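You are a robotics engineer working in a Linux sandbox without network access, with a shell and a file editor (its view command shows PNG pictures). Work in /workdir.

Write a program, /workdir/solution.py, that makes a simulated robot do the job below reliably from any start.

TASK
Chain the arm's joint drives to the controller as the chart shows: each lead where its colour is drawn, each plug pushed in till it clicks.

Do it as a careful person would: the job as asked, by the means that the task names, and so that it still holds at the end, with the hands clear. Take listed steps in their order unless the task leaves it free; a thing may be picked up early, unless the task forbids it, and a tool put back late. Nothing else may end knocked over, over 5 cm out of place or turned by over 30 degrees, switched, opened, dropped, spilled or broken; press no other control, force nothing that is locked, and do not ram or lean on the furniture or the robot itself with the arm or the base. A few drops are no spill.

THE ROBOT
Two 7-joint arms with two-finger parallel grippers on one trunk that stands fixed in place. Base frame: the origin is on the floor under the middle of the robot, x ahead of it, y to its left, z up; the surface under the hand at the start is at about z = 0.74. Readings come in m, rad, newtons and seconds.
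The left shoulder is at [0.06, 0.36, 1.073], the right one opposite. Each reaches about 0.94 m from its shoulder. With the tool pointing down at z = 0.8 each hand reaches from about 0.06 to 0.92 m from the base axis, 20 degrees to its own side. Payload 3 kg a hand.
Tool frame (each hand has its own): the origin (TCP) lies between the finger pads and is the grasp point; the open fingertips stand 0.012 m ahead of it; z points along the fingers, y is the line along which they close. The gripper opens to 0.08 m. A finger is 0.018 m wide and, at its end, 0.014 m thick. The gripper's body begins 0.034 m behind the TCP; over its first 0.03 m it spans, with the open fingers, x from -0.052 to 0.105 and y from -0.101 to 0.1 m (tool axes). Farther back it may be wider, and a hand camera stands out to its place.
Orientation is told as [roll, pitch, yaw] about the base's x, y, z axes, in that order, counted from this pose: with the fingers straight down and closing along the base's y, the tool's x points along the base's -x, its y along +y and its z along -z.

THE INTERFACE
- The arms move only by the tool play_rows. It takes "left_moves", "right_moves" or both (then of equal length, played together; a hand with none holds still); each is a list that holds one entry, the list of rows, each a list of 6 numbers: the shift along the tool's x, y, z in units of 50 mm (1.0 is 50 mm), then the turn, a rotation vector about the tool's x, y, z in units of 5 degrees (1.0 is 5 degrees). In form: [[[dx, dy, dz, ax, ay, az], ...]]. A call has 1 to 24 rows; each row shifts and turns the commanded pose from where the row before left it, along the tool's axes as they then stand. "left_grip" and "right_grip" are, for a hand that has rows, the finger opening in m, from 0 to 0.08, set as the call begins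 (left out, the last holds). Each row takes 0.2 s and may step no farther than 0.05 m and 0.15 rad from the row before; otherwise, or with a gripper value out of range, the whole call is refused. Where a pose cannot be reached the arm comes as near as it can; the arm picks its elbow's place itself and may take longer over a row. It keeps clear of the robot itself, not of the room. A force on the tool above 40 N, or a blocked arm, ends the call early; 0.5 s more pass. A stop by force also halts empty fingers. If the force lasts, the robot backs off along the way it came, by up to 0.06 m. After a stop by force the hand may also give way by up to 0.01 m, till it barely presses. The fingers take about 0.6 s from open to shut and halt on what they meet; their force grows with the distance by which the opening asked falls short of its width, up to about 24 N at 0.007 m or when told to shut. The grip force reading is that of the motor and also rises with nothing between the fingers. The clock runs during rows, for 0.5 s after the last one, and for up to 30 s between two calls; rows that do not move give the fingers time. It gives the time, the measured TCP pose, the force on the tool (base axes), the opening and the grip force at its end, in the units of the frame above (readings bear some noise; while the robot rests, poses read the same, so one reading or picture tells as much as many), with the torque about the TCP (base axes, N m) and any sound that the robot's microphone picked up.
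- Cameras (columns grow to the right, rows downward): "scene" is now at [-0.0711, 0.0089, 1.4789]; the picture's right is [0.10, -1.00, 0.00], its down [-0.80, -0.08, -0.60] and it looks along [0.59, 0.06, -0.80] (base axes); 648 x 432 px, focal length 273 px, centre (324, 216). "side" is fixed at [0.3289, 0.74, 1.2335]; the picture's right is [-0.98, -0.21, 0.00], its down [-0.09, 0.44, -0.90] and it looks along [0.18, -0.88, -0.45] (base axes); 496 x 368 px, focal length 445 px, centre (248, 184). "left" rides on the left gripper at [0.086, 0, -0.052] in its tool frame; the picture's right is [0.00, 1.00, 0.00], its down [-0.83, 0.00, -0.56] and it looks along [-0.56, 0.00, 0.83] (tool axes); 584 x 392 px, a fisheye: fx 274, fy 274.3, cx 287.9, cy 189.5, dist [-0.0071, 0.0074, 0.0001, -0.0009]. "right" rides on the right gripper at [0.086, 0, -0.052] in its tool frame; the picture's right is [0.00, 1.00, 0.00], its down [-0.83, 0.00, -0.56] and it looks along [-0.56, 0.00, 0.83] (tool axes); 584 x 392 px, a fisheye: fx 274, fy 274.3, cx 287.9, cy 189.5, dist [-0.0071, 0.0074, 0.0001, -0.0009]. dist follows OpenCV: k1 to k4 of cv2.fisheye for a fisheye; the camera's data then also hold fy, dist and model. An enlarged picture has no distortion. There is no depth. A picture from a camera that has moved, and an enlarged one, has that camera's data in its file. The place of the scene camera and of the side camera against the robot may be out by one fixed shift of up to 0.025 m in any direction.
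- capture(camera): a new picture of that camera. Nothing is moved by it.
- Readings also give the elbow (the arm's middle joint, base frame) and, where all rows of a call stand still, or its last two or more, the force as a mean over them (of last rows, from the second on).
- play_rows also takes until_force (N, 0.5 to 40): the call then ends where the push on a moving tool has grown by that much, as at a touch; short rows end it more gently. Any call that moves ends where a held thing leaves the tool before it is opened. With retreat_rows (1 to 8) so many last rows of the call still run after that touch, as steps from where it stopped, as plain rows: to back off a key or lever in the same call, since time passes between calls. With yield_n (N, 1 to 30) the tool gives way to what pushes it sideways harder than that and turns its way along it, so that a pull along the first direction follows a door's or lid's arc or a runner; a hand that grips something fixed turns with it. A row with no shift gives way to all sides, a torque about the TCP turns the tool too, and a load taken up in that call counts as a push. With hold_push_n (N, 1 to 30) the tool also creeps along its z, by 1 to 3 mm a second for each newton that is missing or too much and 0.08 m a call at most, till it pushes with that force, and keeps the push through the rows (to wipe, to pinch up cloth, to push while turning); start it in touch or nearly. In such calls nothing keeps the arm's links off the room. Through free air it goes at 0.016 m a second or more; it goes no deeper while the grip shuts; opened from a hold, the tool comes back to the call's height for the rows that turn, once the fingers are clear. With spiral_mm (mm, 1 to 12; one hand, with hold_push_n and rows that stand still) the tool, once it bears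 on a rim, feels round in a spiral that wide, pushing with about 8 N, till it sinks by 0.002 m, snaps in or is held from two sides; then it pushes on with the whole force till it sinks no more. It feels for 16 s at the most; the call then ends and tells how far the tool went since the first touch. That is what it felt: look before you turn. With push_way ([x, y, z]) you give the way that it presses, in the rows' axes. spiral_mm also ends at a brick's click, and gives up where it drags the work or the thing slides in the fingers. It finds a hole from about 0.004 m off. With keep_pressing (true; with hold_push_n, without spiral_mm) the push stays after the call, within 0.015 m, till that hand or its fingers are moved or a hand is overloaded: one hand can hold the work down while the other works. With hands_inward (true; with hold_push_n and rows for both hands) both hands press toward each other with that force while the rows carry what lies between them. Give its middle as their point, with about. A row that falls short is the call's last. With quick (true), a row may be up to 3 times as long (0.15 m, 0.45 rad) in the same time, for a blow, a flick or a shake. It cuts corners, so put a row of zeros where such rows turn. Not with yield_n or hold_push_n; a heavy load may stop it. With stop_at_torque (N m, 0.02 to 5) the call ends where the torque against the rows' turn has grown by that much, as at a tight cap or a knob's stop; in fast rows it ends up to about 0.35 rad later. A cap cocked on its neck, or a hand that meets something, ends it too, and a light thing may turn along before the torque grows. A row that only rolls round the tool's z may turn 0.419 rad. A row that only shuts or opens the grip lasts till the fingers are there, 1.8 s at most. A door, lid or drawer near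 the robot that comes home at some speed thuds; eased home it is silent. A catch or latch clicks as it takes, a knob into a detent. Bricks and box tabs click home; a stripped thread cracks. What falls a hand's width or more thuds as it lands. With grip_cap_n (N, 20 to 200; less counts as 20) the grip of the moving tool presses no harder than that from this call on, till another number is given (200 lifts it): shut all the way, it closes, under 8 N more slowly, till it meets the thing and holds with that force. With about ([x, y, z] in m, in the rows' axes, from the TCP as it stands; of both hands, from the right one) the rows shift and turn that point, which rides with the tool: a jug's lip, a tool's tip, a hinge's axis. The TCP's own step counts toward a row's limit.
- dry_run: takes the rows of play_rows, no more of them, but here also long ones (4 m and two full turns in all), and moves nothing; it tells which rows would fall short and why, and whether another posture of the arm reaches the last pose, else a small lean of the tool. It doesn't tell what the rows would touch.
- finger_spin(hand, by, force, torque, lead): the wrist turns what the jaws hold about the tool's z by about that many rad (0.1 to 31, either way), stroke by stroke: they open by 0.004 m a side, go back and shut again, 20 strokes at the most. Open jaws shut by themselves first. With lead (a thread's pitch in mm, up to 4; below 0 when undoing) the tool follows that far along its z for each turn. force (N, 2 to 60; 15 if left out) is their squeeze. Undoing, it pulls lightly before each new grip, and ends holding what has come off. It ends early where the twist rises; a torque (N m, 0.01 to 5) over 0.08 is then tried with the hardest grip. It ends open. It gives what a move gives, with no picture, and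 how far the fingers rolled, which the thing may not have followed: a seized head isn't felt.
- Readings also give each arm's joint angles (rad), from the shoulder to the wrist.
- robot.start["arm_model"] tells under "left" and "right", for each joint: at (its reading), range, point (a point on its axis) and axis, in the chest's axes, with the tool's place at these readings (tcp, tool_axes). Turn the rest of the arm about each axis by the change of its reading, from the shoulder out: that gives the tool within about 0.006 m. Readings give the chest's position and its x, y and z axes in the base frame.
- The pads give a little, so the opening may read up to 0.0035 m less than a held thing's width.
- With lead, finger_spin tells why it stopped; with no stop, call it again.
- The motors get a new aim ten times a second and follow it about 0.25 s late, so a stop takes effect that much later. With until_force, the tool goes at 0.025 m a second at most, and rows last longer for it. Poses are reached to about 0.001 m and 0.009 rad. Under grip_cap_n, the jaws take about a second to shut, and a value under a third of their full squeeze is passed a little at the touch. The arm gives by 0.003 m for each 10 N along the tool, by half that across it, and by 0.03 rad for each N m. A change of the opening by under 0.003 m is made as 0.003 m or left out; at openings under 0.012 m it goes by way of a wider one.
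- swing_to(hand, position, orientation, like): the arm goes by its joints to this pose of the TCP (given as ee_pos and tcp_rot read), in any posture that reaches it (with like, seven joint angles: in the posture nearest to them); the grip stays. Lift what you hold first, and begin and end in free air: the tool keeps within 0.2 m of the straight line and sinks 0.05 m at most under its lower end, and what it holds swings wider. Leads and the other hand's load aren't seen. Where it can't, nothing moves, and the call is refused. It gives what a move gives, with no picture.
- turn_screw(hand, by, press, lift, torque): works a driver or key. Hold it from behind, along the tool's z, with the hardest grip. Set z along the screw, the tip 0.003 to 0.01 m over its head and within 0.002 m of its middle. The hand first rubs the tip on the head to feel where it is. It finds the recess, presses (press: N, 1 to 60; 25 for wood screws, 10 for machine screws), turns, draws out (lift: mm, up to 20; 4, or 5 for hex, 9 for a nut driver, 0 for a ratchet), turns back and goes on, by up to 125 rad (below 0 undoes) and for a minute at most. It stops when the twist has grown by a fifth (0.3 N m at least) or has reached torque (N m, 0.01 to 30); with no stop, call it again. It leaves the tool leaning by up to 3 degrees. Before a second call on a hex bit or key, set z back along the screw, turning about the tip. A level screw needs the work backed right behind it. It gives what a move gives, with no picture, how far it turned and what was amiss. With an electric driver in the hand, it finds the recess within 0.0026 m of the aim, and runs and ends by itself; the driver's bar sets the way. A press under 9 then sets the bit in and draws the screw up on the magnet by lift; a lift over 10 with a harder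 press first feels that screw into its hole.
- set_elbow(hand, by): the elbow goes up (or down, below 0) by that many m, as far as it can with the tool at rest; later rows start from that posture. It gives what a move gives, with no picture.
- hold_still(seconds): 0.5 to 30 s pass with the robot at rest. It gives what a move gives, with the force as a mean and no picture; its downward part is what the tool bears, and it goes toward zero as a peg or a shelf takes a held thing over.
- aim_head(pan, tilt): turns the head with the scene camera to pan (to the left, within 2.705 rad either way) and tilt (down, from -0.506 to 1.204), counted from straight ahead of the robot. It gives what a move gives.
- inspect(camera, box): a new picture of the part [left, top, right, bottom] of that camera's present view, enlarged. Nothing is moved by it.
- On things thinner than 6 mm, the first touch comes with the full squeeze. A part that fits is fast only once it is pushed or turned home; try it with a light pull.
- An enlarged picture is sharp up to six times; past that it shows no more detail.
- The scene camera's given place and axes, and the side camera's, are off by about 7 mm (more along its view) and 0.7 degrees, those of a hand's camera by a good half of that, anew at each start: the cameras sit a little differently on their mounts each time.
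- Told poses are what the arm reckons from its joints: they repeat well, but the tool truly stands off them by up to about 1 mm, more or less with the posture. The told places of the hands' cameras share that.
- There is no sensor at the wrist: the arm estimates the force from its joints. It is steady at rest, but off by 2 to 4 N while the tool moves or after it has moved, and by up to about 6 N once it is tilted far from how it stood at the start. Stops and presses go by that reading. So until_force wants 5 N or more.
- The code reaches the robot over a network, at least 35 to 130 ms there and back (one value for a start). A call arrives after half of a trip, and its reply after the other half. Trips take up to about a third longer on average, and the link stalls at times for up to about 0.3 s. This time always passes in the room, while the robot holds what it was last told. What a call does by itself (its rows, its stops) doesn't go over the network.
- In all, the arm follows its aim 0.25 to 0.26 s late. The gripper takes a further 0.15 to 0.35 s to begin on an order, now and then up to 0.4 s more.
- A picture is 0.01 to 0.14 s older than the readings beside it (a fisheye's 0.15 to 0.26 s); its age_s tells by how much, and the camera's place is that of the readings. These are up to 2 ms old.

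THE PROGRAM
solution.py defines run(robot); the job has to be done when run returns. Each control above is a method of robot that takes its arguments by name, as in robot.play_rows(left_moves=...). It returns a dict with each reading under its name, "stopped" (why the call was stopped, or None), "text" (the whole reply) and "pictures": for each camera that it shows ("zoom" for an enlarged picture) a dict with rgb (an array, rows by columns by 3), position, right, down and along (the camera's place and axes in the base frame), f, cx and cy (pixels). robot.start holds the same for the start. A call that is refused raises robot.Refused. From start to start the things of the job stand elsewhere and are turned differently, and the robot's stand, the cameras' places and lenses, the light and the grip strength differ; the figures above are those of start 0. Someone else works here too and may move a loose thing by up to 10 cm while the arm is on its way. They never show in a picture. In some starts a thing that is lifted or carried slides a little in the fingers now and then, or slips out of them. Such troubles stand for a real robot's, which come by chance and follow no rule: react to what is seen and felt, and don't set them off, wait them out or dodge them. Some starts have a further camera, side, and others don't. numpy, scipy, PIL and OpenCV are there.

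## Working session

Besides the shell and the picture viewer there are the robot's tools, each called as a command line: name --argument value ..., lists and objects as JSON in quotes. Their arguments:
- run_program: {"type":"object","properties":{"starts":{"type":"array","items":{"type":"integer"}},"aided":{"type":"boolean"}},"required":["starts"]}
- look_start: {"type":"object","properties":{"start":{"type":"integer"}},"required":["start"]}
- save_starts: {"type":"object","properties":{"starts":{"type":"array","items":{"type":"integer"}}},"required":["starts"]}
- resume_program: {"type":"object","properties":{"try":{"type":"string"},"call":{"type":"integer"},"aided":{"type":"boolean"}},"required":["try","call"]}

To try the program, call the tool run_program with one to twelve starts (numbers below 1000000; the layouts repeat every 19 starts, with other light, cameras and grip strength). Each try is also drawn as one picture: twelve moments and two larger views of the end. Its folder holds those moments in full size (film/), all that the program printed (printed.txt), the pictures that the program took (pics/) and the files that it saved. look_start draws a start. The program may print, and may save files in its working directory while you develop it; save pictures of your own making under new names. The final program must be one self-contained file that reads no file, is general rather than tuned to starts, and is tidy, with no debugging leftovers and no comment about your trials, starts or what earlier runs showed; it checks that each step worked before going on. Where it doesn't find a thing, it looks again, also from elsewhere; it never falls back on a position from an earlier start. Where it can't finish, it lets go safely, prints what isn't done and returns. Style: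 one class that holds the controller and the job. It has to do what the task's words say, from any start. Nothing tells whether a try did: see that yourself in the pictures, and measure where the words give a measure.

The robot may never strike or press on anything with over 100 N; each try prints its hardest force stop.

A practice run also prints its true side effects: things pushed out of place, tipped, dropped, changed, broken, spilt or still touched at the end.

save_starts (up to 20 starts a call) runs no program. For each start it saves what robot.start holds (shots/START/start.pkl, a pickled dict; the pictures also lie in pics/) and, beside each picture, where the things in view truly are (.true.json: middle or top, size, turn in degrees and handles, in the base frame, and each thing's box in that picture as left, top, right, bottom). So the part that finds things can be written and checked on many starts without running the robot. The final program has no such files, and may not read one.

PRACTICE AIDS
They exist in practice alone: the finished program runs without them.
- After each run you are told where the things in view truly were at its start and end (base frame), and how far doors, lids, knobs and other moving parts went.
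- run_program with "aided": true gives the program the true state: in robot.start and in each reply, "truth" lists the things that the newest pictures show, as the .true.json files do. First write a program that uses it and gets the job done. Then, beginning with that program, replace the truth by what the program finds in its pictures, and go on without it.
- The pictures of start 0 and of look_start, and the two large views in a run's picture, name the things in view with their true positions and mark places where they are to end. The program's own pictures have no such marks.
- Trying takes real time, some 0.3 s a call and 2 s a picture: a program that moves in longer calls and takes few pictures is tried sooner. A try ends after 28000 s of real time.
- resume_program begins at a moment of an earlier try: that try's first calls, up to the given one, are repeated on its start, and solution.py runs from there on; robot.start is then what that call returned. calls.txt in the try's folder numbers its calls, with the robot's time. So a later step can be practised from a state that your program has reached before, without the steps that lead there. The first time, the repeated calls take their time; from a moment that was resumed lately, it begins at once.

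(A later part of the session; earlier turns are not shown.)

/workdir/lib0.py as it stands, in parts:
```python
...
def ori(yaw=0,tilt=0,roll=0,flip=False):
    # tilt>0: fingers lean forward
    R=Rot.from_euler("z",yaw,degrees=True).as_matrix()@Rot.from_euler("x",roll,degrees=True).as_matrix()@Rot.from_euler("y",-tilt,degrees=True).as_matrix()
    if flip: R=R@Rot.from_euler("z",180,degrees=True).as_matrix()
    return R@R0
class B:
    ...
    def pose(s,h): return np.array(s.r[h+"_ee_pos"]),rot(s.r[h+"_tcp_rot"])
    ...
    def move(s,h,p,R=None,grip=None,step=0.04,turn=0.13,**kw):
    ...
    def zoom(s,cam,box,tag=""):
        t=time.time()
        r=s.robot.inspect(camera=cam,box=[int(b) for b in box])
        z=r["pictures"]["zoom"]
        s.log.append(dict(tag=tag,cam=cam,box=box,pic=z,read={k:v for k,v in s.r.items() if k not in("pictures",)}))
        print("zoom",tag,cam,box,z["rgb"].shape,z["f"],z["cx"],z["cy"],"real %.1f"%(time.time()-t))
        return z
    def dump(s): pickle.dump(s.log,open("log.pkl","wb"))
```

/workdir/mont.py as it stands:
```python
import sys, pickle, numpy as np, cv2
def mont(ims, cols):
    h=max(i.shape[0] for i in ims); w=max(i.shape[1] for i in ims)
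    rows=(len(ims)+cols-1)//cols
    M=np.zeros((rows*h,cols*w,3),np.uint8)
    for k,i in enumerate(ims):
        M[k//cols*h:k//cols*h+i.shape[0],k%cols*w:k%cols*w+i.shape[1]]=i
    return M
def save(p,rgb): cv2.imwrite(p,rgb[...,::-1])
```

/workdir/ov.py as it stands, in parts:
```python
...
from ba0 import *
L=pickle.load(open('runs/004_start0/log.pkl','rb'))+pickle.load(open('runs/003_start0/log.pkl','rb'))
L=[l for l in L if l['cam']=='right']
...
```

View /workdir/view/m1.png

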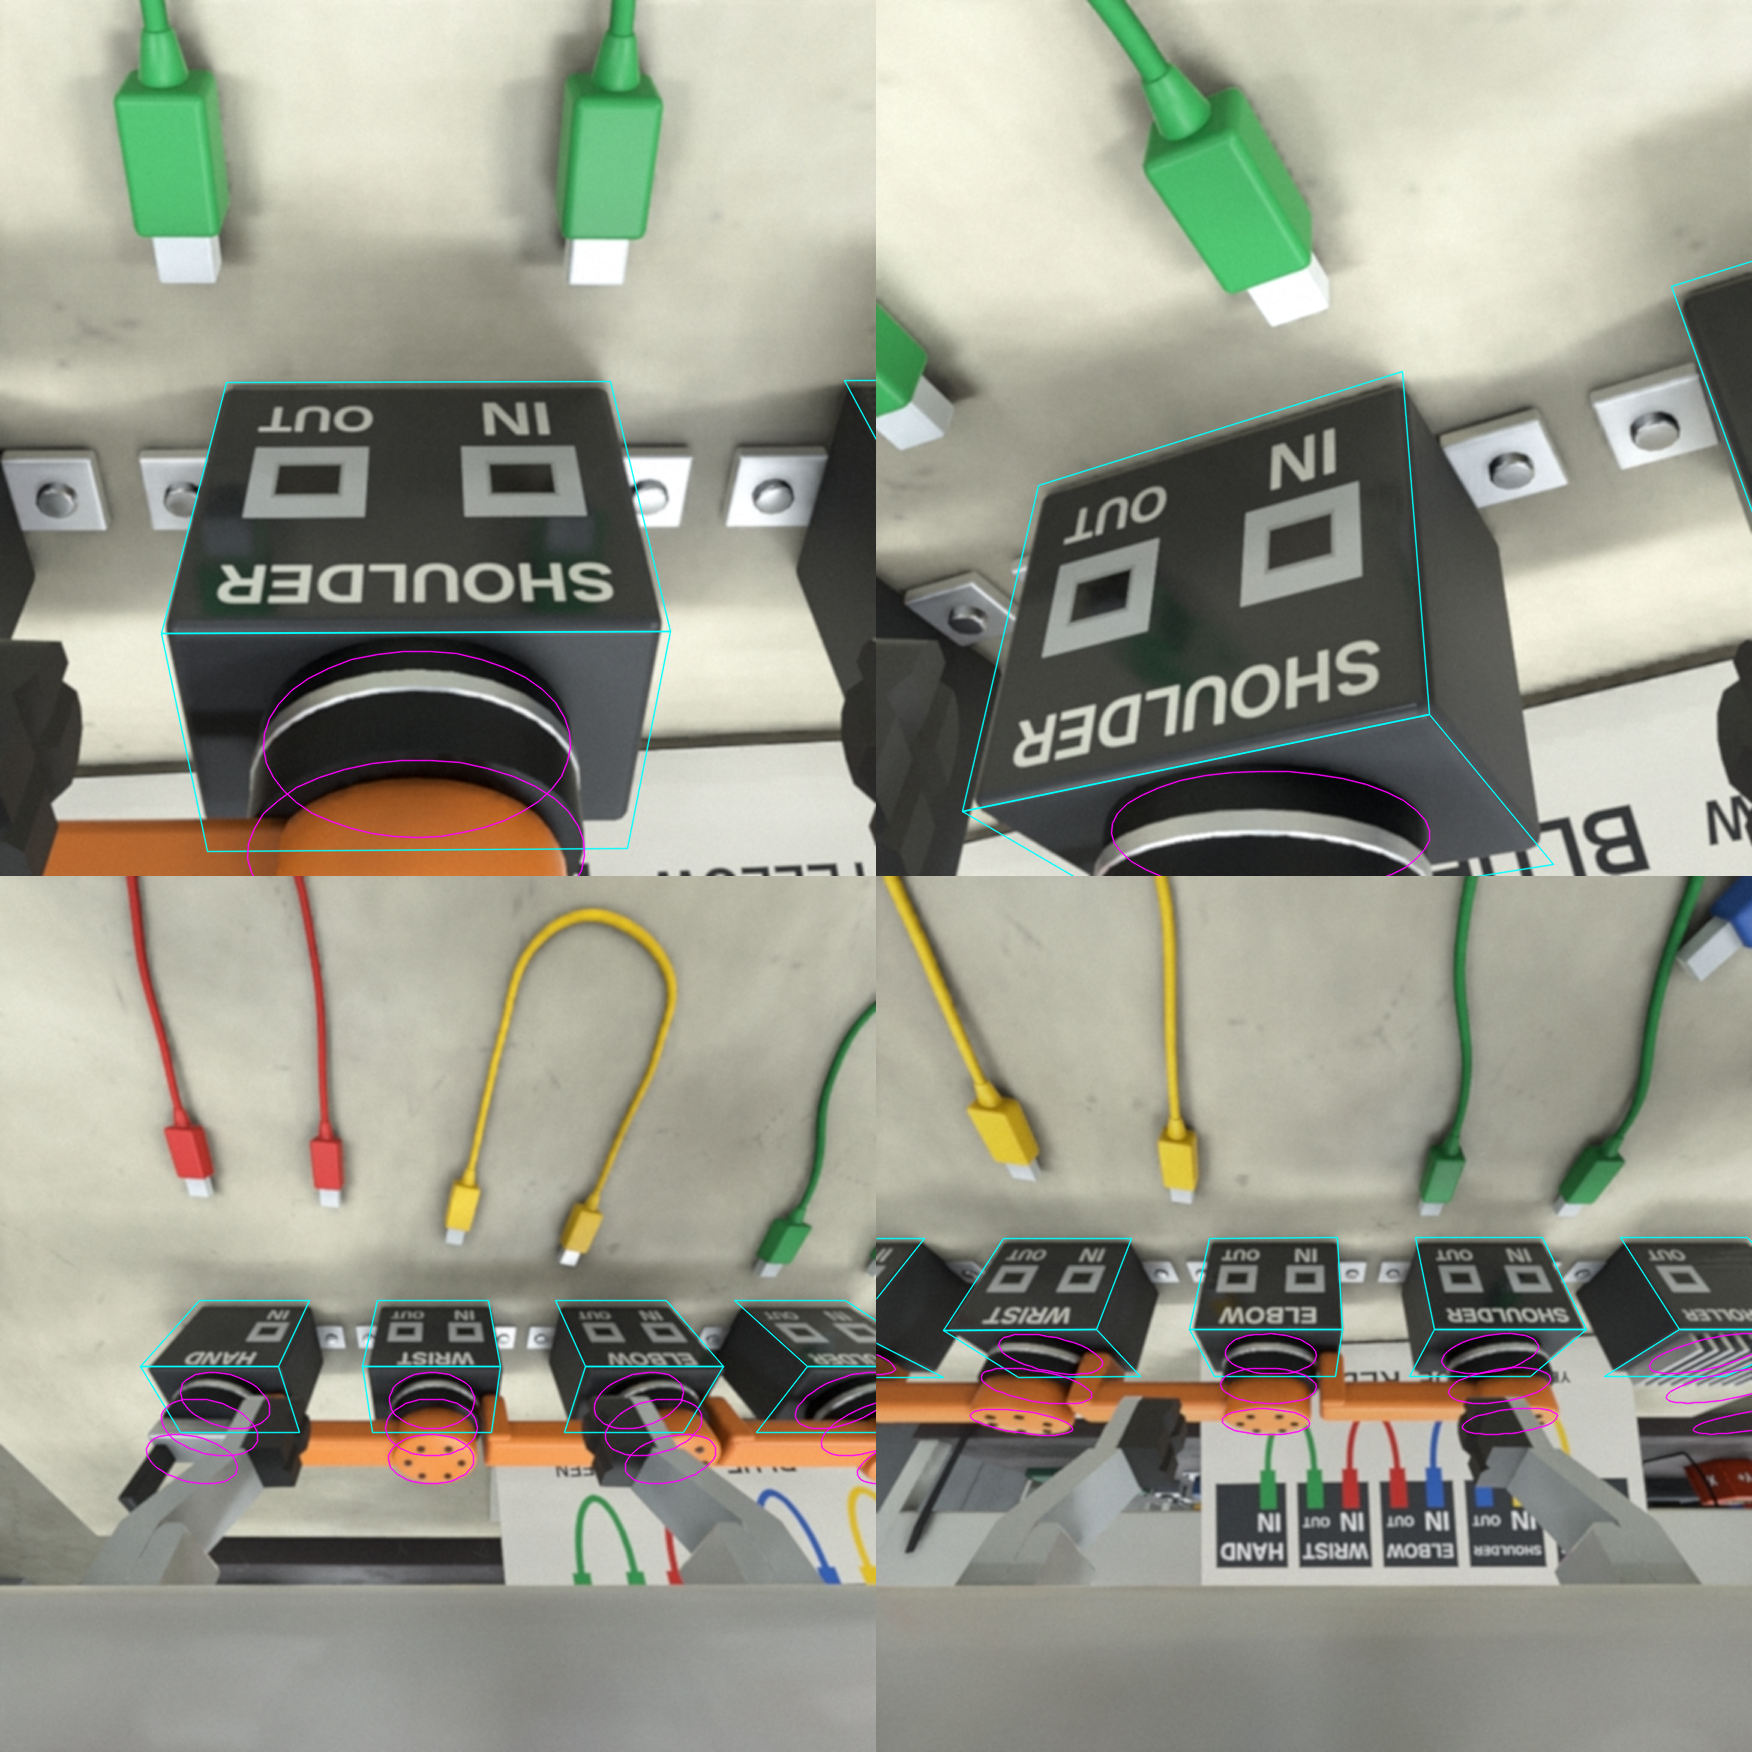

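```bash
cd /workdir && cat lib0.py > solution.py; cat >> solution.py <<'E'
def run(robot):
    b=B(robot)
    def plugs(tag):
        r=robot.capture(camera="scene")
        b.log.append(dict(tag=tag,cam="scene",pic=r["pictures"]["scene"]))
        P=[t for t in r["truth"] if t["name"]=="network plug"]
        print(tag,[(t["centre"],t["yaw"],t["tilt"]) for t in P]); return P
    b.move("right",[0.40,-0.50,1.05],ori())
    h="left"; T=25
    c=np.array([0.541,-0.075,0.7535]); yaw=-11
    d=np.array([np.cos(np.radians(yaw)),np.sin(np.radians(yaw)),0])
    g=c-0.012*d
    b.move(h,g+[0,0,.1],ori(yaw,T),grip=0.04)
    b.move(h,g+[0,0,.02],ori(yaw,T))
    b.zoom(h,[208,200,368,360],"pre")
    b.move(h,g,ori(yaw,T),step=.005,until_force=6)
    r=b.move(h,g,ori(yaw,T),grip=0.0); print(r["text"])
    b.r=robot.hold_still(seconds=1); print(b.r["text"])
    b.zoom(h,[228,240,348,360],"held")
    b.zoom("side",[150,130,350,280],"held")
    b.move(h,g+[-.02,0,.05],ori(0,T),step=.01)
    b.zoom(h,[228,240,348,360],"lift")
    plugs("lifted")
    S=np.array([0.6102-0.0039*.2368,0.2368,0.7759])
    pre=S+[-0.026-0.012-0.01,0,0.006]
    b.move(h,[0.52,0.08,0.80],ori(0,T),step=.015)
    plugs("half")
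    b.move(h,[0.52,pre[1],0.80],ori(0,T),step=.015)
    plugs("there")
    b.move(h,pre,ori(0,T),step=.01)
    b.r=robot.hold_still(seconds=1)
    b.zoom(h,[228,240,348,360],"front")
    b.zoom("side",[100,200,300,350],"front")
    R=b.pose(h)[1]
    r=robot.play_rows(left_moves=[[[0]*6]*6],hold_push_n=20,spiral_mm=5,push_way=list(R.T@[1,0,0])); b.r=r
    print(r["text"],list(r))
    b.zoom(h,[228,240,348,360],"in")
    b.zoom("side",[100,200,300,350],"in")
    r=b.move(h,b.pose(h)[0],grip=0.035); print(r["text"])
    b.move(h,b.pose(h)[0]+[-.03,0,.08])
    b.zoom(h,[188,110,388,310],"in")
    b.move(h,[.45,.5,1.05],ori())
    plugs("end")
    b.zoom("scene",[230,150,450,290],"end")
    b.dump()
E
cat > show.py <<'E'
import sys
from mont import *
L=pickle.load(open(sys.argv[1]+'/log.pkl','rb'))
sel=eval('range(len(L))['+sys.argv[2]+']') if len(sys.argv)>2 else range(len(L))
I=[]
for n in sel:
    l=L[n]; im=l['pic']['rgb'].copy()
    s=480/im.shape[1]; im=cv2.resize(im,None,fx=s,fy=s,interpolation=cv2.INTER_AREA)
    cv2.putText(im,f"{n} {l['tag']}",(5,20),0,.6,(255,0,255),2); I.append(im)
save('view/m1.png',mont(I,4))
E
```

```text
(no output)
```

run_program --starts '[0]' --aided true

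```text
start 0: the program ran to its end; ended at 32 s after 29 calls; force stops 0; side effects: none; picture: runs/006_start0/film.png
truly, at the start (base frame, m): network lead middle [0.438, -0.098, 0.743]; network plug middle [0.541, -0.075, 0.747], turned -101.0 degrees; network plug middle [0.524, -0.158, 0.747], turned -101.0 degrees; network lead middle [0.373, 0.232, 0.743]; network plug middle [0.478, 0.22, 0.747], turned -120.0 degrees; network plug middle [0.436, 0.147, 0.747], turned -120.0 degrees; network lead middle [0.397, -0.277, 0.743]; network plug middle [0.497, -0.242, 0.747], turned -95.0 degrees; network plug middle [0.49, -0.326, 0.747], turned -95.0 degrees; network lead middle [0.457, 0.094, 0.743]; network plug middle [0.551, 0.153, 0.747], turned -91.0 degrees; network plug middle [0.55, 0.069, 0.747], turned -90.0 degrees; wiring chart middle [0.848, 0.098, 0.873], turned -86.0 degrees
truly, at the end (base frame, m): network lead middle [0.468, 0.189, 0.757]; network plug middle [0.596, 0.238, 0.774], turned -90.0 degrees; network plug middle [0.475, 0.051, 0.747], turned -159.0 degrees; network lead middle [0.376, 0.235, 0.743]; network plug middle [0.478, 0.22, 0.747], turned -120.0 degrees; network plug middle [0.45, 0.173, 0.747], turned -105.0 degrees; network lead middle [0.397, -0.277, 0.743]; network plug middle [0.497, -0.242, 0.747], turned -95.0 degrees; network plug middle [0.49, -0.326, 0.747], turned -95.0 degrees; network lead middle [0.466, 0.125, 0.743]; network plug middle [0.572, 0.151, 0.747], turned -109.0 degrees; network plug middle [0.549, 0.07, 0.747], turned -109.0 degrees
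6 (left hand): it sank and bears again, or is held from two sides; the commanded pose is now the measured one ['stopped', 'text', 'clock', 'left_ee_pos', 'left_tcp_rot', 'left_wrist_force', 'left_mean force', 'left_moment', 'left_grip_width', 'left_finger_force', 'left_joint angles', 'left_elbow', 'right_ee_pos', 'right_tcp_rot', 'right_wrist_force', 'right_mean force', 'right_moment', 'right_grip_width', 'right_finger_force', 'right_joint angles', 'right_elbow', "left joints allow a turn about the tool's z of", 'the left tool went since the first touch', 'chest position', 'chest axes', 'head pan, tilt', 'heard', 'stopped in row 6 (left hand)', 'truth', 'pictures']
zoom in left [228, 240, 348, 360] (584, 584, 3) 1069.4 291.3 -199.6 real 1.0
zoom in side [100, 200, 300, 350] (368, 496, 3) 1090.7 365.8 -39.3 real 0.4
move left [0.5847 0.2377 0.782 ] err [0.1 0.  0.1] [0. 0. 0.] F [-0.4, -0.4, -1.5] w 0.0353 t 27.2 real 0.8
clock: 27.2
left_ee_pos: [0.5848, 0.2377, 0.7821]
left_tcp_rot: [0.012, -0.419, -0.003]
left_wrist_force: [-0.4, -0.4, -1.5]
left_mean force: [-0.65, -0.36, -1.64]
left_moment: [0.02, -0.32, 0.18]
left_grip_width: 0.0353
left_finger_force: 0.0
left_joint angles: [0.709, 0.644, -0.634, 2.283, -1.168, -0.274, 1.461]
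left_elbow: [0.2761, 0.2389, 1.2861]
right_ee_pos: [0.3999, -0.4998, 1.0491]
right_tcp_rot: [0.0, 0.0, 0.0]
right_wrist_force: [0.7, 0.6, -0.4]
right_mean force: [0.56, 0.65, -0.56]
right_moment: [-0.23, 0.16, -0.11]
right_grip_width: 0.0802
right_finger_force: 0.0
right_joint angles: [-0.127, -0.553, -0.253, 2.656, -0.154, 1.03, -0.264]
right_elbow: [-0.04, -0.3681, 1.3842]
left joints allow a turn about the tool's z of: [5.585, -3.316]
chest position: [-0.0001, -0.0001, 1.0731]
chest axes: [[1.0, 0.0, 0.0], [0.0, 1.0, 0.0], [0.0, 0.0, 1.0]]
head pan, tilt: [0.096, 0.934]
move left [0.5548 0.2377 0.8621] err [ 0.9 -0.4 -0.6] [0. 0. 0.] F [-0.3, -0.4, -2.4] w 0.0353 t 29.1 real 0.8
zoom in left [188, 110, 388, 310] (584, 584, 3) 709.8 291.5 227.2 real 0.8
move left [0.45 0.5  1.05] err [0.2 0.7 0.3] [ 0.    0.23 -0.23] F [0.8, -0.2, -1.6] w 0.0353 t 32.3 real 1.5
end [([0.596, 0.238, 0.774], -90.0, 89), ([0.475, 0.051, 0.747], -159.0, 90), ([0.478, 0.22, 0.747], -120.0, 90), ([0.45, 0.173, 0.747], -105.0, 90), ([0.497, -0.242, 0.747], -95.0, 90), ([0.49, -0.326, 0.747], -95.0, 90), ([0.572, 0.151, 0.747], -109.0, 90), ([0.549, 0.07, 0.747], -109.0, 90)]
zoom end scene [230, 150, 450, 290] (432, 648, 3) 804.9 276.9 204.2 real 0.6
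```

```bash
cd /workdir && python3 show.py runs/006_start0; grep -v -E "^(right|chest|head|left_joint|left_elbow|zoom)" runs/006_start0/printed.txt
```

```text
move right [ 0.4  -0.5   1.05] err [-0.2  0.2 -0.1] [ 0.23 -0.11  0.11] F [1.2, 0.7, -0.6] w 0.0802 t 2.0 real 1.0
move left [ 0.5292 -0.0727  0.8535] err [-0.4  0.3 -0.2] [-0.09  0.09  0.35] F [-0.1, 0.8, -0.3] w 0.0399 t 4.1 real 1.0
move left [ 0.5292 -0.0727  0.7735] err [ 0.9 -0.5  0.7] [-0.04 -0.21 -0.17] F [-1.0, -0.1, -3.1] w 0.0399 t 5.2 real 0.5
STOP stopped in row 5 (left hand): the force on the tool changed by as much as was asked; the commanded pose now lies on the row's line, as far along as the tool got
move left [ 0.5292 -0.0727  0.7535] err [-0.4  0.   1.2] [-0.02 -0.09 -0.12] F [1.2, -0.6, 1.4] w 0.0399 t 7.2 real 0.9
move left [ 0.5292 -0.0727  0.7535] err [ 0.5 -0.4  1.3] [-0.02 -0.09 -0.17] F [-0.5, -1.8, 4.1] w 0.0163 t 8.4 real 1.0
clock: 8.4
left_ee_pos: [0.5297, -0.0731, 0.7548]
left_tcp_rot: [0.0, -0.438, -0.195]
left_wrist_force: [-0.5, -1.8, 4.1]
left_moment: [0.19, -0.01, 0.27]
left_grip_width: 0.0163
left_finger_force: 24.1
left joints allow a turn about the tool's z of: [5.236, -2.269]
clock: 10.0
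left_ee_pos: [0.5297, -0.0731, 0.7548]
left_tcp_rot: [0.0, -0.438, -0.195]
left_wrist_force: [-0.3, -1.9, 4.0]
left_mean force: [-0.29, -1.9, 4.17]
left_moment: [0.16, -0.01, 0.26]
left_grip_width: 0.0163
left_finger_force: 23.5
move left [ 0.5092 -0.0727  0.8035] err [ 0.2 -0.4 -1. ] [0.31 0.19 0.03] F [-1.4, 1.1, -2.8] w 0.0163 t 11.9 real 2.5
lifted [([0.521, -0.073, 0.795], -90.0, 90), ([0.524, -0.158, 0.748], -97.0, 90), ([0.478, 0.22, 0.747], -120.0, 90), ([0.436, 0.147, 0.747], -120.0, 90), ([0.497, -0.242, 0.747], -95.0, 90), ([0.49, -0.326, 0.747], -95.0, 90), ([0.551, 0.153, 0.747], -91.0, 90), ([0.55, 0.069, 0.747], -90.0, 90)]
move left [0.52 0.08 0.8 ] err [-0.1  0.9  0.1] [ 0.    0.08 -0.11] F [1.4, -1.8, -1.8] w 0.0163 t 14.8 real 4.5
half [([0.531, 0.081, 0.793], -90.0, 90), ([0.499, -0.083, 0.747], -128.0, 90), ([0.478, 0.22, 0.747], -120.0, 90), ([0.436, 0.147, 0.747], -120.0, 90), ([0.497, -0.242, 0.747], -95.0, 90), ([0.49, -0.326, 0.747], -95.0, 90), ([0.551, 0.153, 0.747], -91.0, 90), ([0.55, 0.069, 0.747], -90.0, 90)]
move left [0.52   0.2368 0.8   ] err [-0.8 -0.1 -0.8] [0.   0.08 0.  ] F [0.4, 0.0, -1.0] w 0.0163 t 17.7 real 5.5
there [([0.531, 0.237, 0.792], -90.0, 90), ([0.471, 0.019, 0.748], -145.0, 90), ([0.478, 0.22, 0.747], -120.0, 90), ([0.449, 0.173, 0.747], -104.0, 90), ([0.497, -0.242, 0.747], -95.0, 90), ([0.49, -0.326, 0.747], -95.0, 90), ([0.571, 0.151, 0.747], -109.0, 90), ([0.549, 0.07, 0.747], -109.0, 90)]
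move left [0.5613 0.2368 0.7819] err [1.1 0.5 0. ] [-0.47  0.02  0.01] F [-0.5, -0.3, -0.9] w 0.0163 t 19.3 real 3.6
clock: 25.9
left_ee_pos: [0.5847, 0.2377, 0.782]
left_tcp_rot: [0.012, -0.419, -0.003]
left_wrist_force: [-1.8, -0.2, -2.3]
left_mean force: [-7.09, 0.8, -1.19]
left_moment: [0.02, -0.3, 0.18]
left_grip_width: 0.0163
left_finger_force: 24.0
left joints allow a turn about the tool's z of: [5.585, -3.316]
the left tool went since the first touch: [0.0079, 0.0001, 0.0007]
heard: snap
stopped in row 6 (left hand): it sank and bears again, or is held from two sides; the commanded pose is now the measured one ['stopped', 'text', 'clock', 'left_ee_pos', 'left_tcp_rot', 'left_wrist_force', 'left_mean force', 'left_moment', 'left_grip_width', 'left_finger_force', 'left_joint angles', 'left_elbow', 'right_ee_pos', 'right_tcp_rot', 'right_wrist_force', 'right_mean force', 'right_moment', 'right_grip_width', 'right_finger_force', 'right_joint angles', 'right_elbow', "left joints allow a turn about the tool's z of", 'the left tool went since the first touch', 'chest position', 'chest axes', 'head pan, tilt', 'heard', 'stopped in row 6 (left hand)', 'truth', 'pictures']
move left [0.5847 0.2377 0.782 ] err [0.1 0.  0.1] [0. 0. 0.] F [-0.4, -0.4, -1.5] w 0.0353 t 27.2 real 0.8
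clock: 27.2
left_ee_pos: [0.5848, 0.2377, 0.7821]
left_tcp_rot: [0.012, -0.419, -0.003]
left_wrist_force: [-0.4, -0.4, -1.5]
left_mean force: [-0.65, -0.36, -1.64]
left_moment: [0.02, -0.32, 0.18]
left_grip_width: 0.0353
left_finger_force: 0.0
left joints allow a turn about the tool's z of: [5.585, -3.316]
move left [0.5548 0.2377 0.8621] err [ 0.9 -0.4 -0.6] [0. 0. 0.] F [-0.3, -0.4, -2.4] w 0.0353 t 29.1 real 0.8
move left [0.45 0.5  1.05] err [0.2 0.7 0.3] [ 0.    0.23 -0.23] F [0.8, -0.2, -1.6] w 0.0353 t 32.3 real 1.5
end [([0.596, 0.238, 0.774], -90.0, 89), ([0.475, 0.051, 0.747], -159.0, 90), ([0.478, 0.22, 0.747], -120.0, 90), ([0.45, 0.173, 0.747], -105.0, 90), ([0.497, -0.242, 0.747], -95.0, 90), ([0.49, -0.326, 0.747], -95.0, 90), ([0.572, 0.151, 0.747], -109.0, 90), ([0.549, 0.07, 0.747], -109.0, 90)]
```

View /workdir/view/m1.png

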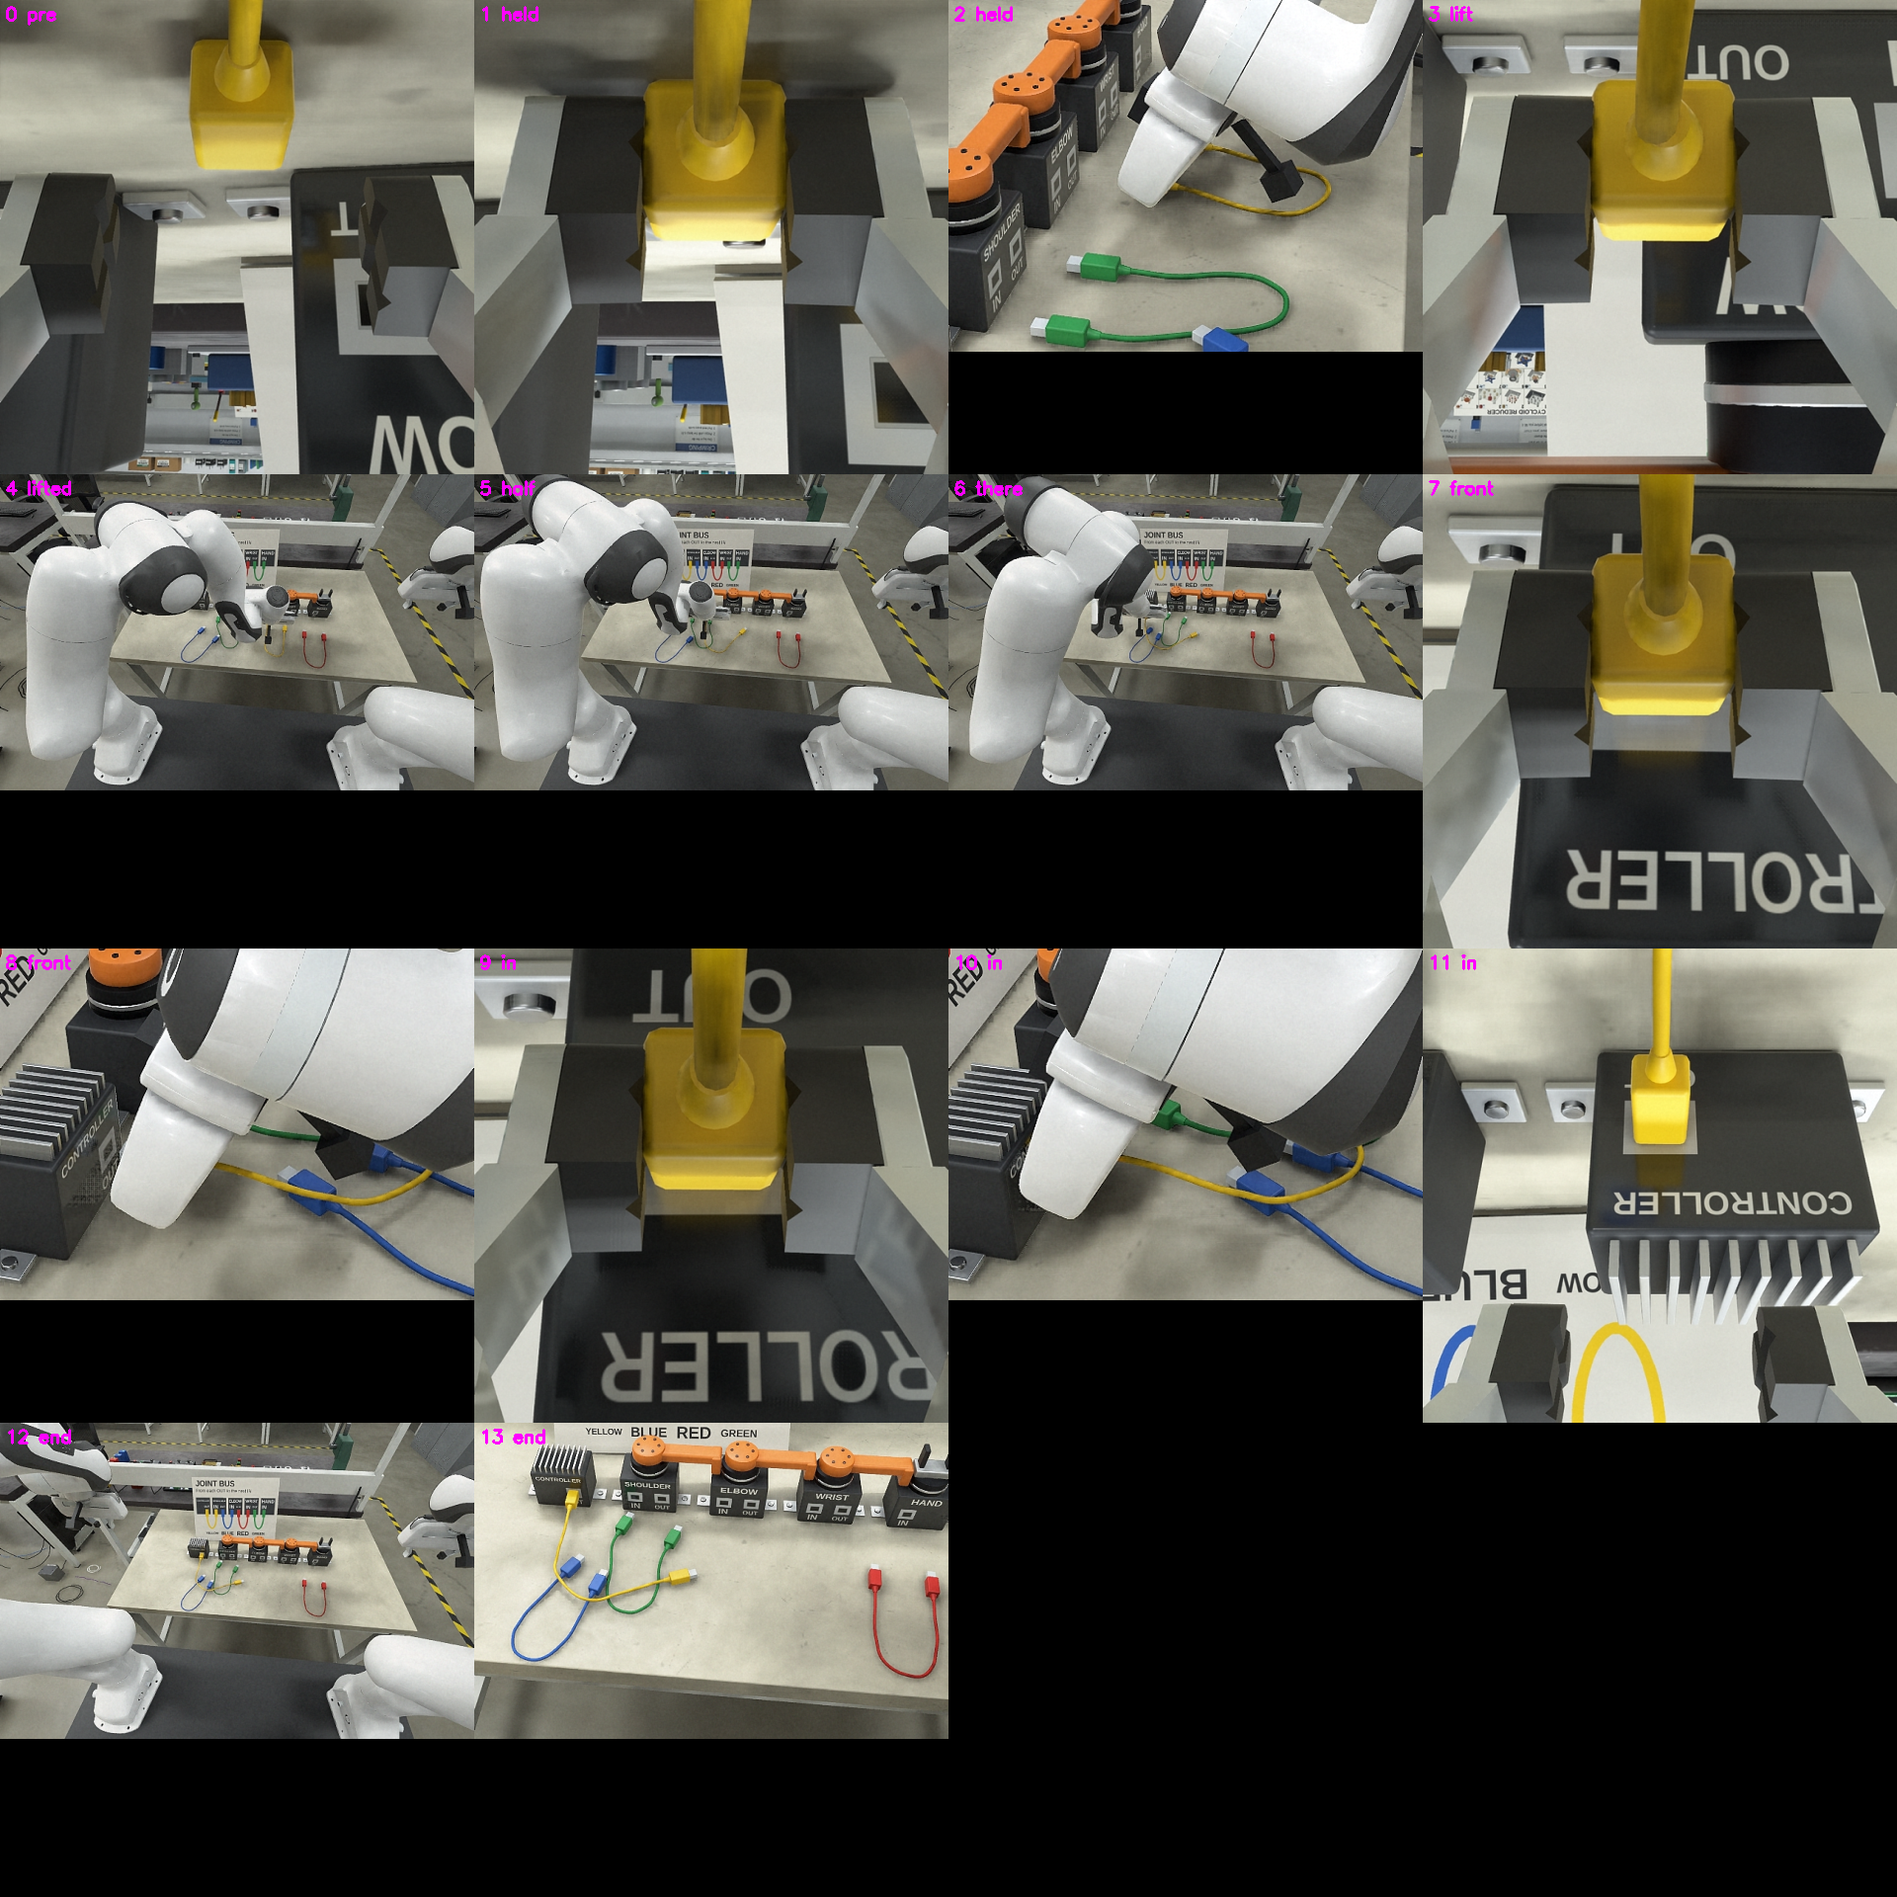

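```bash
cd /workdir && cat lib0.py > solution.py; cat >> solution.py <<'E'
def run(robot):
    b=B(robot)
    for h,s in (("left",1),("right",-1)):
        b.move(h,[0.42,0.30*s,0.93],ori(0,-35),grip=0.07)
        b.r=robot.hold_still(seconds=0.7)
        b.zoom(h,[148,160,428,392],"f70"+h)
        b.move(h,b.pose(h)[0],grip=0.02)
        b.r=robot.hold_still(seconds=0.7)
        b.zoom(h,[218,240,358,380],"f20"+h)
        b.move(h,[0.33,0.58*s,1.08],ori(0,0))
    robot.aim_head(pan=0,tilt=0.88)
    robot.hold_still(seconds=0.5)
    r=robot.capture(camera="scene"); p=r["pictures"]["scene"]
    b.log.append(dict(tag="scene",cam="scene",pic=p,truth=r["truth"]))
    A=np.array([p['right'],p['down'],p['along']]).T
    def box(P,z):
        c=(np.array(P)-p["position"])@A; u=c[:2]/c[2]*p["f"]+[p["cx"],p["cy"]]
        w=324/z*p["f"]/273; return [u[0]-w,u[1]-w*2/3,u[0]+w,u[1]+w*2/3]
    T=[t["centre"] for t in r["truth"] if t["name"]=="network plug"]
    c=np.mean(T,0)
    b.zoom("scene",box(c+[0,.22,0],3.3),"L")
    b.zoom("scene",box(c+[0,-.22,0],3.3),"R")
    b.zoom("scene",box(c+[.1,.17,0.03],5.5),"l")
    b.zoom("scene",box(c+[.1,-.17,0.03],5.5),"r")
    b.zoom("scene",box(c+[.33,0,0.12],3),"c")
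    b.dump()
E
```

```text
(no output)
```

run_program --starts '[0,1,2,3,4,5,6,7,8,9,10,11]' --aided true

```text
start 0: the program ran to its end; ended at 20 s after 22 calls; force stops 0; side effects: none; picture: runs/007_start0/film.png
truly, at the start (base frame, m): network lead middle [0.438, -0.098, 0.743]; network plug middle [0.541, -0.075, 0.747], turned -101.0 degrees; network plug middle [0.524, -0.158, 0.747], turned -101.0 degrees; network lead middle [0.373, 0.232, 0.743]; network plug middle [0.478, 0.22, 0.747], turned -120.0 degrees; network plug middle [0.436, 0.147, 0.747], turned -120.0 degrees; network lead middle [0.397, -0.277, 0.743]; network plug middle [0.497, -0.242, 0.747], turned -95.0 degrees; network plug middle [0.49, -0.326, 0.747], turned -95.0 degrees; network lead middle [0.457, 0.094, 0.743]; network plug middle [0.551, 0.153, 0.747], turned -91.0 degrees; network plug middle [0.55, 0.069, 0.747], turned -90.0 degrees; wiring chart middle [0.848, 0.098, 0.873], turned -86.0 degrees
truly, at the end (base frame, m): network lead middle [0.438, -0.098, 0.743]; network plug middle [0.541, -0.075, 0.747], turned -101.0 degrees; network plug middle [0.524, -0.158, 0.747], turned -101.0 degrees; network lead middle [0.373, 0.232, 0.743]; network plug middle [0.478, 0.22, 0.747], turned -120.0 degrees; network plug middle [0.436, 0.147, 0.747], turned -120.0 degrees; network lead middle [0.397, -0.277, 0.743]; network plug middle [0.497, -0.242, 0.747], turned -95.0 degrees; network plug middle [0.49, -0.326, 0.747], turned -95.0 degrees; network lead middle [0.457, 0.094, 0.743]; network plug middle [0.551, 0.153, 0.747], turned -91.0 degrees; network plug middle [0.55, 0.069, 0.747], turned -90.0 degrees
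move left [0.42 0.3  0.93] err [-0.3  0.3 -0.1] [-0.09 -0.22 -0.16] F [2.3, 1.3, 1.6] w 0.0699 t 2.0 real 0.9
zoom f70left left [148, 160, 428, 392] (584, 584, 3) 408.0 291.6 105.1 real 0.9
move left [0.4202 0.2998 0.9302] err [-0.3  0.   0.3] [-0.05  0.4   0.09] F [2.0, 1.3, 1.4] w 0.0198 t 4.7 real 0.7
zoom f20left left [218, 240, 358, 380] (584, 584, 3) 868.1 291.4 -162.0 real 1.0
move left [0.33 0.58 1.08] err [-0.7 -0.5 -0.5] [0.11 0.   0.11] F [0.5, -1.2, -1.0] w 0.0198 t 9.1 real 1.5
move right [ 0.42 -0.3   0.93] err [ 0.2 -0.4  0.6] [-0.14  0.12 -0.02] F [-0.6, -0.9, 1.6] w 0.0699 t 10.7 real 0.8
zoom f70right right [148, 160, 428, 392] (584, 584, 3) 408.0 291.6 105.1 real 0.8
move right [ 0.4204 -0.3     0.93  ] err [0. 0. 0.] [0. 0. 0.] F [-1.3, -0.6, 0.7] w 0.0201 t 13.6 real 0.7
zoom f20right right [218, 240, 358, 380] (584, 584, 3) 868.1 291.4 -162.0 real 0.6
move right [ 0.33 -0.58  1.08] err [-0.3 -0.8 -0.9] [0.4  0.   0.11] F [1.1, 1.0, -0.4] w 0.0201 t 17.3 real 1.0
zoom L scene [np.float64(168.8428551051971), np.float64(157.9556349487815), np.float64(365.42227568461766), np.float64(289.00858200172854)] (432, 648, 3) 894.4 512.2 193.1 real 0.4
zoom R scene [np.float64(297.5596566972054), np.float64(157.82377136015953), np.float64(494.139077276626), np.float64(288.8767184131066)] (432, 648, 3) 898.9 88.8 194.6 real 0.4
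zoom l scene [np.float64(224.50881764040184), np.float64(156.85256966483394), np.float64(342.4564699880542), np.float64(235.4843378966022)] (432, 648, 3) 1494.4 548.2 328.1 real 0.4
zoom r scene [np.float64(319.8416014634627), np.float64(156.76347466279753), np.float64(437.7892538111151), np.float64(235.39524289456574)] (432, 648, 3) 1494.4 28.7 328.1 real 0.5
zoom c scene [np.float64(222.43684723805566), np.float64(64.5000564426437), np.float64(438.67420987541834), np.float64(208.65829820088544)] (432, 648, 3) 819.8 306.0 456.0 real 0.5

start 1: the program ran to its end; ended at 20 s after 22 calls; force stops 0; side effects: none; picture: runs/007_start1/film.png
truly, at the start (base frame, m): network lead middle [0.465, -0.089, 0.743]; network plug middle [0.514, 0.004, 0.747], turned -51.0 degrees; network plug middle [0.567, -0.062, 0.747], turned -51.0 degrees; network lead middle [0.389, 0.17, 0.743]; network plug middle [0.44, 0.262, 0.747], turned -53.0 degrees; network plug middle [0.491, 0.195, 0.747], turned -53.0 degrees; network lead middle [0.45, -0.249, 0.743]; network plug middle [0.523, -0.173, 0.747], turned -68.0 degrees; network plug middle [0.556, -0.25, 0.747], turned -67.0 degrees; network lead middle [0.495, 0.215, 0.743]; network plug middle [0.599, 0.198, 0.747], turned -123.0 degrees; network plug middle [0.553, 0.127, 0.747], turned -123.0 degrees
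truly, at the end (base frame, m): network lead middle [0.465, -0.089, 0.743]; network plug middle [0.514, 0.004, 0.747], turned -51.0 degrees; network plug middle [0.567, -0.062, 0.747], turned -51.0 degrees; network lead middle [0.389, 0.17, 0.743]; network plug middle [0.44, 0.262, 0.747], turned -53.0 degrees; network plug middle [0.491, 0.195, 0.747], turned -53.0 degrees; network lead middle [0.45, -0.249, 0.743]; network plug middle [0.523, -0.173, 0.747], turned -68.0 degrees; network plug middle [0.556, -0.25, 0.747], turned -67.0 degrees; network lead middle [0.495, 0.215, 0.743]; network plug middle [0.599, 0.198, 0.747], turned -123.0 degrees; network plug middle [0.553, 0.127, 0.747], turned -123.0 degrees
move left [0.42 0.3  0.93] err [-0.4  0.  -0.3] [-0.19  0.01  0.02] F [0.4, -0.6, -1.7] w 0.07 t 2.0 real 1.0
zoom f70left left [148, 160, 428, 392] (584, 584, 3) 408.0 291.6 105.1 real 0.8
move left [0.42   0.3    0.9301] err [0. 0. 0.] [0. 0. 0.] F [0.1, -0.8, -1.7] w 0.0196 t 4.8 real 0.7
zoom f20left left [218, 240, 358, 380] (584, 584, 3) 868.1 291.4 -162.0 real 1.3
move left [0.33 0.58 1.08] err [0.1 0.9 0.4] [ 0.06  0.11 -0.11] F [0.4, -3.0, -0.7] w 0.0196 t 8.6 real 1.2
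move right [ 0.42 -0.3   0.93] err [-0.5 -0.5  0.3] [-0.   -0.11 -0.11] F [1.6, -0.4, 0.0] w 0.07 t 10.4 real 0.8
zoom f70right right [148, 160, 428, 392] (584, 584, 3) 408.0 291.6 105.1 real 1.2
move right [ 0.42   -0.3003  0.9305] err [0. 0. 0.] [0. 0. 0.] F [1.5, -0.5, -0.2] w 0.0205 t 13.2 real 0.6
zoom f20right right [218, 240, 358, 380] (584, 584, 3) 868.1 291.4 -162.0 real 0.8
move right [ 0.33 -0.58  1.08] err [-0.1 -0.8 -0.7] [0.29 0.23 0.11] F [-0.7, -0.2, 1.6] w 0.0205 t 17.0 real 1.2
zoom L scene [np.float64(157.30811181427399), np.float64(155.01916811138003), np.float64(347.62979013595236), np.float64(281.90028699249893)] (432, 648, 3) 902.4 569.6 209.2 real 0.5
zoom R scene [np.float64(280.0813505234238), np.float64(155.18007660415958), np.float64(470.4030288451022), np.float64(282.06119548527846)] (432, 648, 3) 900.1 150.5 207.5 real 0.7
zoom l scene [np.float64(211.72352071022482), np.float64(154.57070939229118), np.float64(325.9165277032318), np.float64(230.6993807209625)] (432, 648, 3) 1504.1 642.3 352.4 real 0.8
zoom r scene [np.float64(302.7045364406461), np.float64(154.6801725439006), np.float64(416.8975434336531), np.float64(230.8088438725719)] (432, 648, 3) 1504.1 125.1 352.4 real 0.9
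zoom c scene [np.float64(210.42309017526688), np.float64(66.33472311038389), np.float64(419.776936329113), np.float64(205.90395387961468)] (432, 648, 3) 820.4 353.5 465.6 real 0.8

start 2: the program ran to its end; ended at 20 s after 22 calls; force stops 0; side effects: none; picture: runs/007_start2/film.png
truly, at the start (base frame, m): network lead middle [0.539, -0.009, 0.743]; network plug middle [0.643, -0.026, 0.747], turned -123.0 degrees; network plug middle [0.597, -0.097, 0.747], turned -123.0 degrees; network lead middle [0.49, 0.29, 0.743]; network plug middle [0.595, 0.279, 0.747], turned -119.0 degrees; network plug middle [0.554, 0.206, 0.747], turned -119.0 degrees; network lead middle [0.422, -0.065, 0.743]; network plug middle [0.528, -0.068, 0.747], turned -115.0 degrees; network plug middle [0.492, -0.144, 0.747], turned -115.0 degrees; network lead middle [0.541, 0.132, 0.743]; network plug middle [0.645, 0.121, 0.747], turned -120.0 degrees; network plug middle [0.604, 0.047, 0.747], turned -120.0 degrees
truly, at the end (base frame, m): network lead middle [0.539, -0.009, 0.743]; network plug middle [0.643, -0.026, 0.747], turned -123.0 degrees; network plug middle [0.597, -0.097, 0.747], turned -123.0 degrees; network lead middle [0.49, 0.29, 0.743]; network plug middle [0.595, 0.279, 0.747], turned -119.0 degrees; network plug middle [0.554, 0.206, 0.747], turned -119.0 degrees; network lead middle [0.422, -0.065, 0.743]; network plug middle [0.528, -0.068, 0.747], turned -115.0 degrees; network plug middle [0.492, -0.144, 0.747], turned -115.0 degrees; network lead middle [0.541, 0.132, 0.743]; network plug middle [0.645, 0.121, 0.747], turned -120.0 degrees; network plug middle [0.604, 0.047, 0.747], turned -120.0 degrees
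move left [0.42 0.3  0.93] err [-0.3  0.1  0.5] [ 0.    0.12 -0.11] F [1.8, 1.1, 0.7] w 0.0699 t 2.0 real 0.9
zoom f70left left [148, 160, 428, 392] (584, 584, 3) 408.0 291.6 105.1 real 0.8
move left [0.4201 0.2999 0.9306] err [ 0.  -0.2 -1.1] [0. 0. 0.] F [1.7, 2.1, -0.3] w 0.0198 t 4.8 real 0.7
zoom f20left left [218, 240, 358, 380] (584, 584, 3) 868.1 291.4 -162.0 real 1.5
move left [0.33 0.58 1.08] err [-1.5  0.5  0. ] [-0.23 -0.11 -0.  ] F [-0.4, -0.5, -0.5] w 0.0198 t 8.6 real 1.3
move right [ 0.42 -0.3   0.93] err [-0.9  0.3  0.9] [ 0.14 -0.11 -0.1 ] F [-0.5, 1.1, 0.9] w 0.0699 t 10.6 real 1.0
zoom f70right right [148, 160, 428, 392] (584, 584, 3) 408.0 291.6 105.1 real 1.0
move right [ 0.4195 -0.3     0.9304] err [0.  0.  0.1] [0. 0. 0.] F [-0.5, 0.2, 0.4] w 0.02 t 13.6 real 0.8
zoom f20right right [218, 240, 358, 380] (584, 584, 3) 868.1 291.4 -162.0 real 1.7
move right [ 0.33 -0.58  1.08] err [-0.1  0.3  1.1] [-0.29  0.17  0.17] F [-0.7, -0.3, 0.8] w 0.02 t 17.3 real 1.1
zoom L scene [np.float64(124.64607135770196), np.float64(130.0283707325509), np.float64(354.09662080825143), np.float64(282.99540369958385)] (432, 648, 3) 898.7 563.5 244.2 real 0.8
zoom R scene [np.float64(267.6861036162359), np.float64(129.95855991761783), np.float64(497.1366530667854), np.float64(282.9255928846508)] (432, 648, 3) 898.7 160.6 245.6 real 1.0
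zoom l scene [np.float64(189.49284620626366), np.float64(130.97561816588666), np.float64(327.16317587659336), np.float64(222.75583794610645)] (432, 648, 3) 1497.8 633.9 403.8 real 0.8
zoom r scene [np.float64(295.6245567418358), np.float64(130.9277642603156), np.float64(433.2948864121655), np.float64(222.7079840405354)] (432, 648, 3) 1497.8 136.2 403.8 real 1.0
zoom c scene [np.float64(186.03990697155365), np.float64(27.405687646770787), np.float64(438.4355113671581), np.float64(195.66942391050705)] (432, 648, 3) 820.2 354.9 486.0 real 1.3

start 3: the program ran to its end; ended at 20 s after 22 calls; force stops 0; side effects: none; picture: runs/007_start3/film.png
truly, at the start (base frame, m): network lead middle [0.287, 0.016, 0.743]; network plug middle [0.387, 0.05, 0.747], turned -95.0 degrees; network plug middle [0.379, -0.034, 0.747], turned -95.0 degrees; network lead middle [0.367, 0.325, 0.743]; network plug middle [0.467, 0.358, 0.747], turned -95.0 degrees; network plug middle [0.46, 0.275, 0.747], turned -95.0 degrees; network lead middle [0.328, -0.162, 0.743]; network plug middle [0.419, -0.109, 0.747], turned -83.0 degrees; network plug middle [0.429, -0.192, 0.747], turned -83.0 degrees; network lead middle [0.367, 0.137, 0.743]; network plug middle [0.462, 0.182, 0.747], turned -88.0 degrees; network plug middle [0.465, 0.098, 0.747], turned -88.0 degrees; wiring chart middle [0.725, 0.089, 0.873], turned -93.0 degrees
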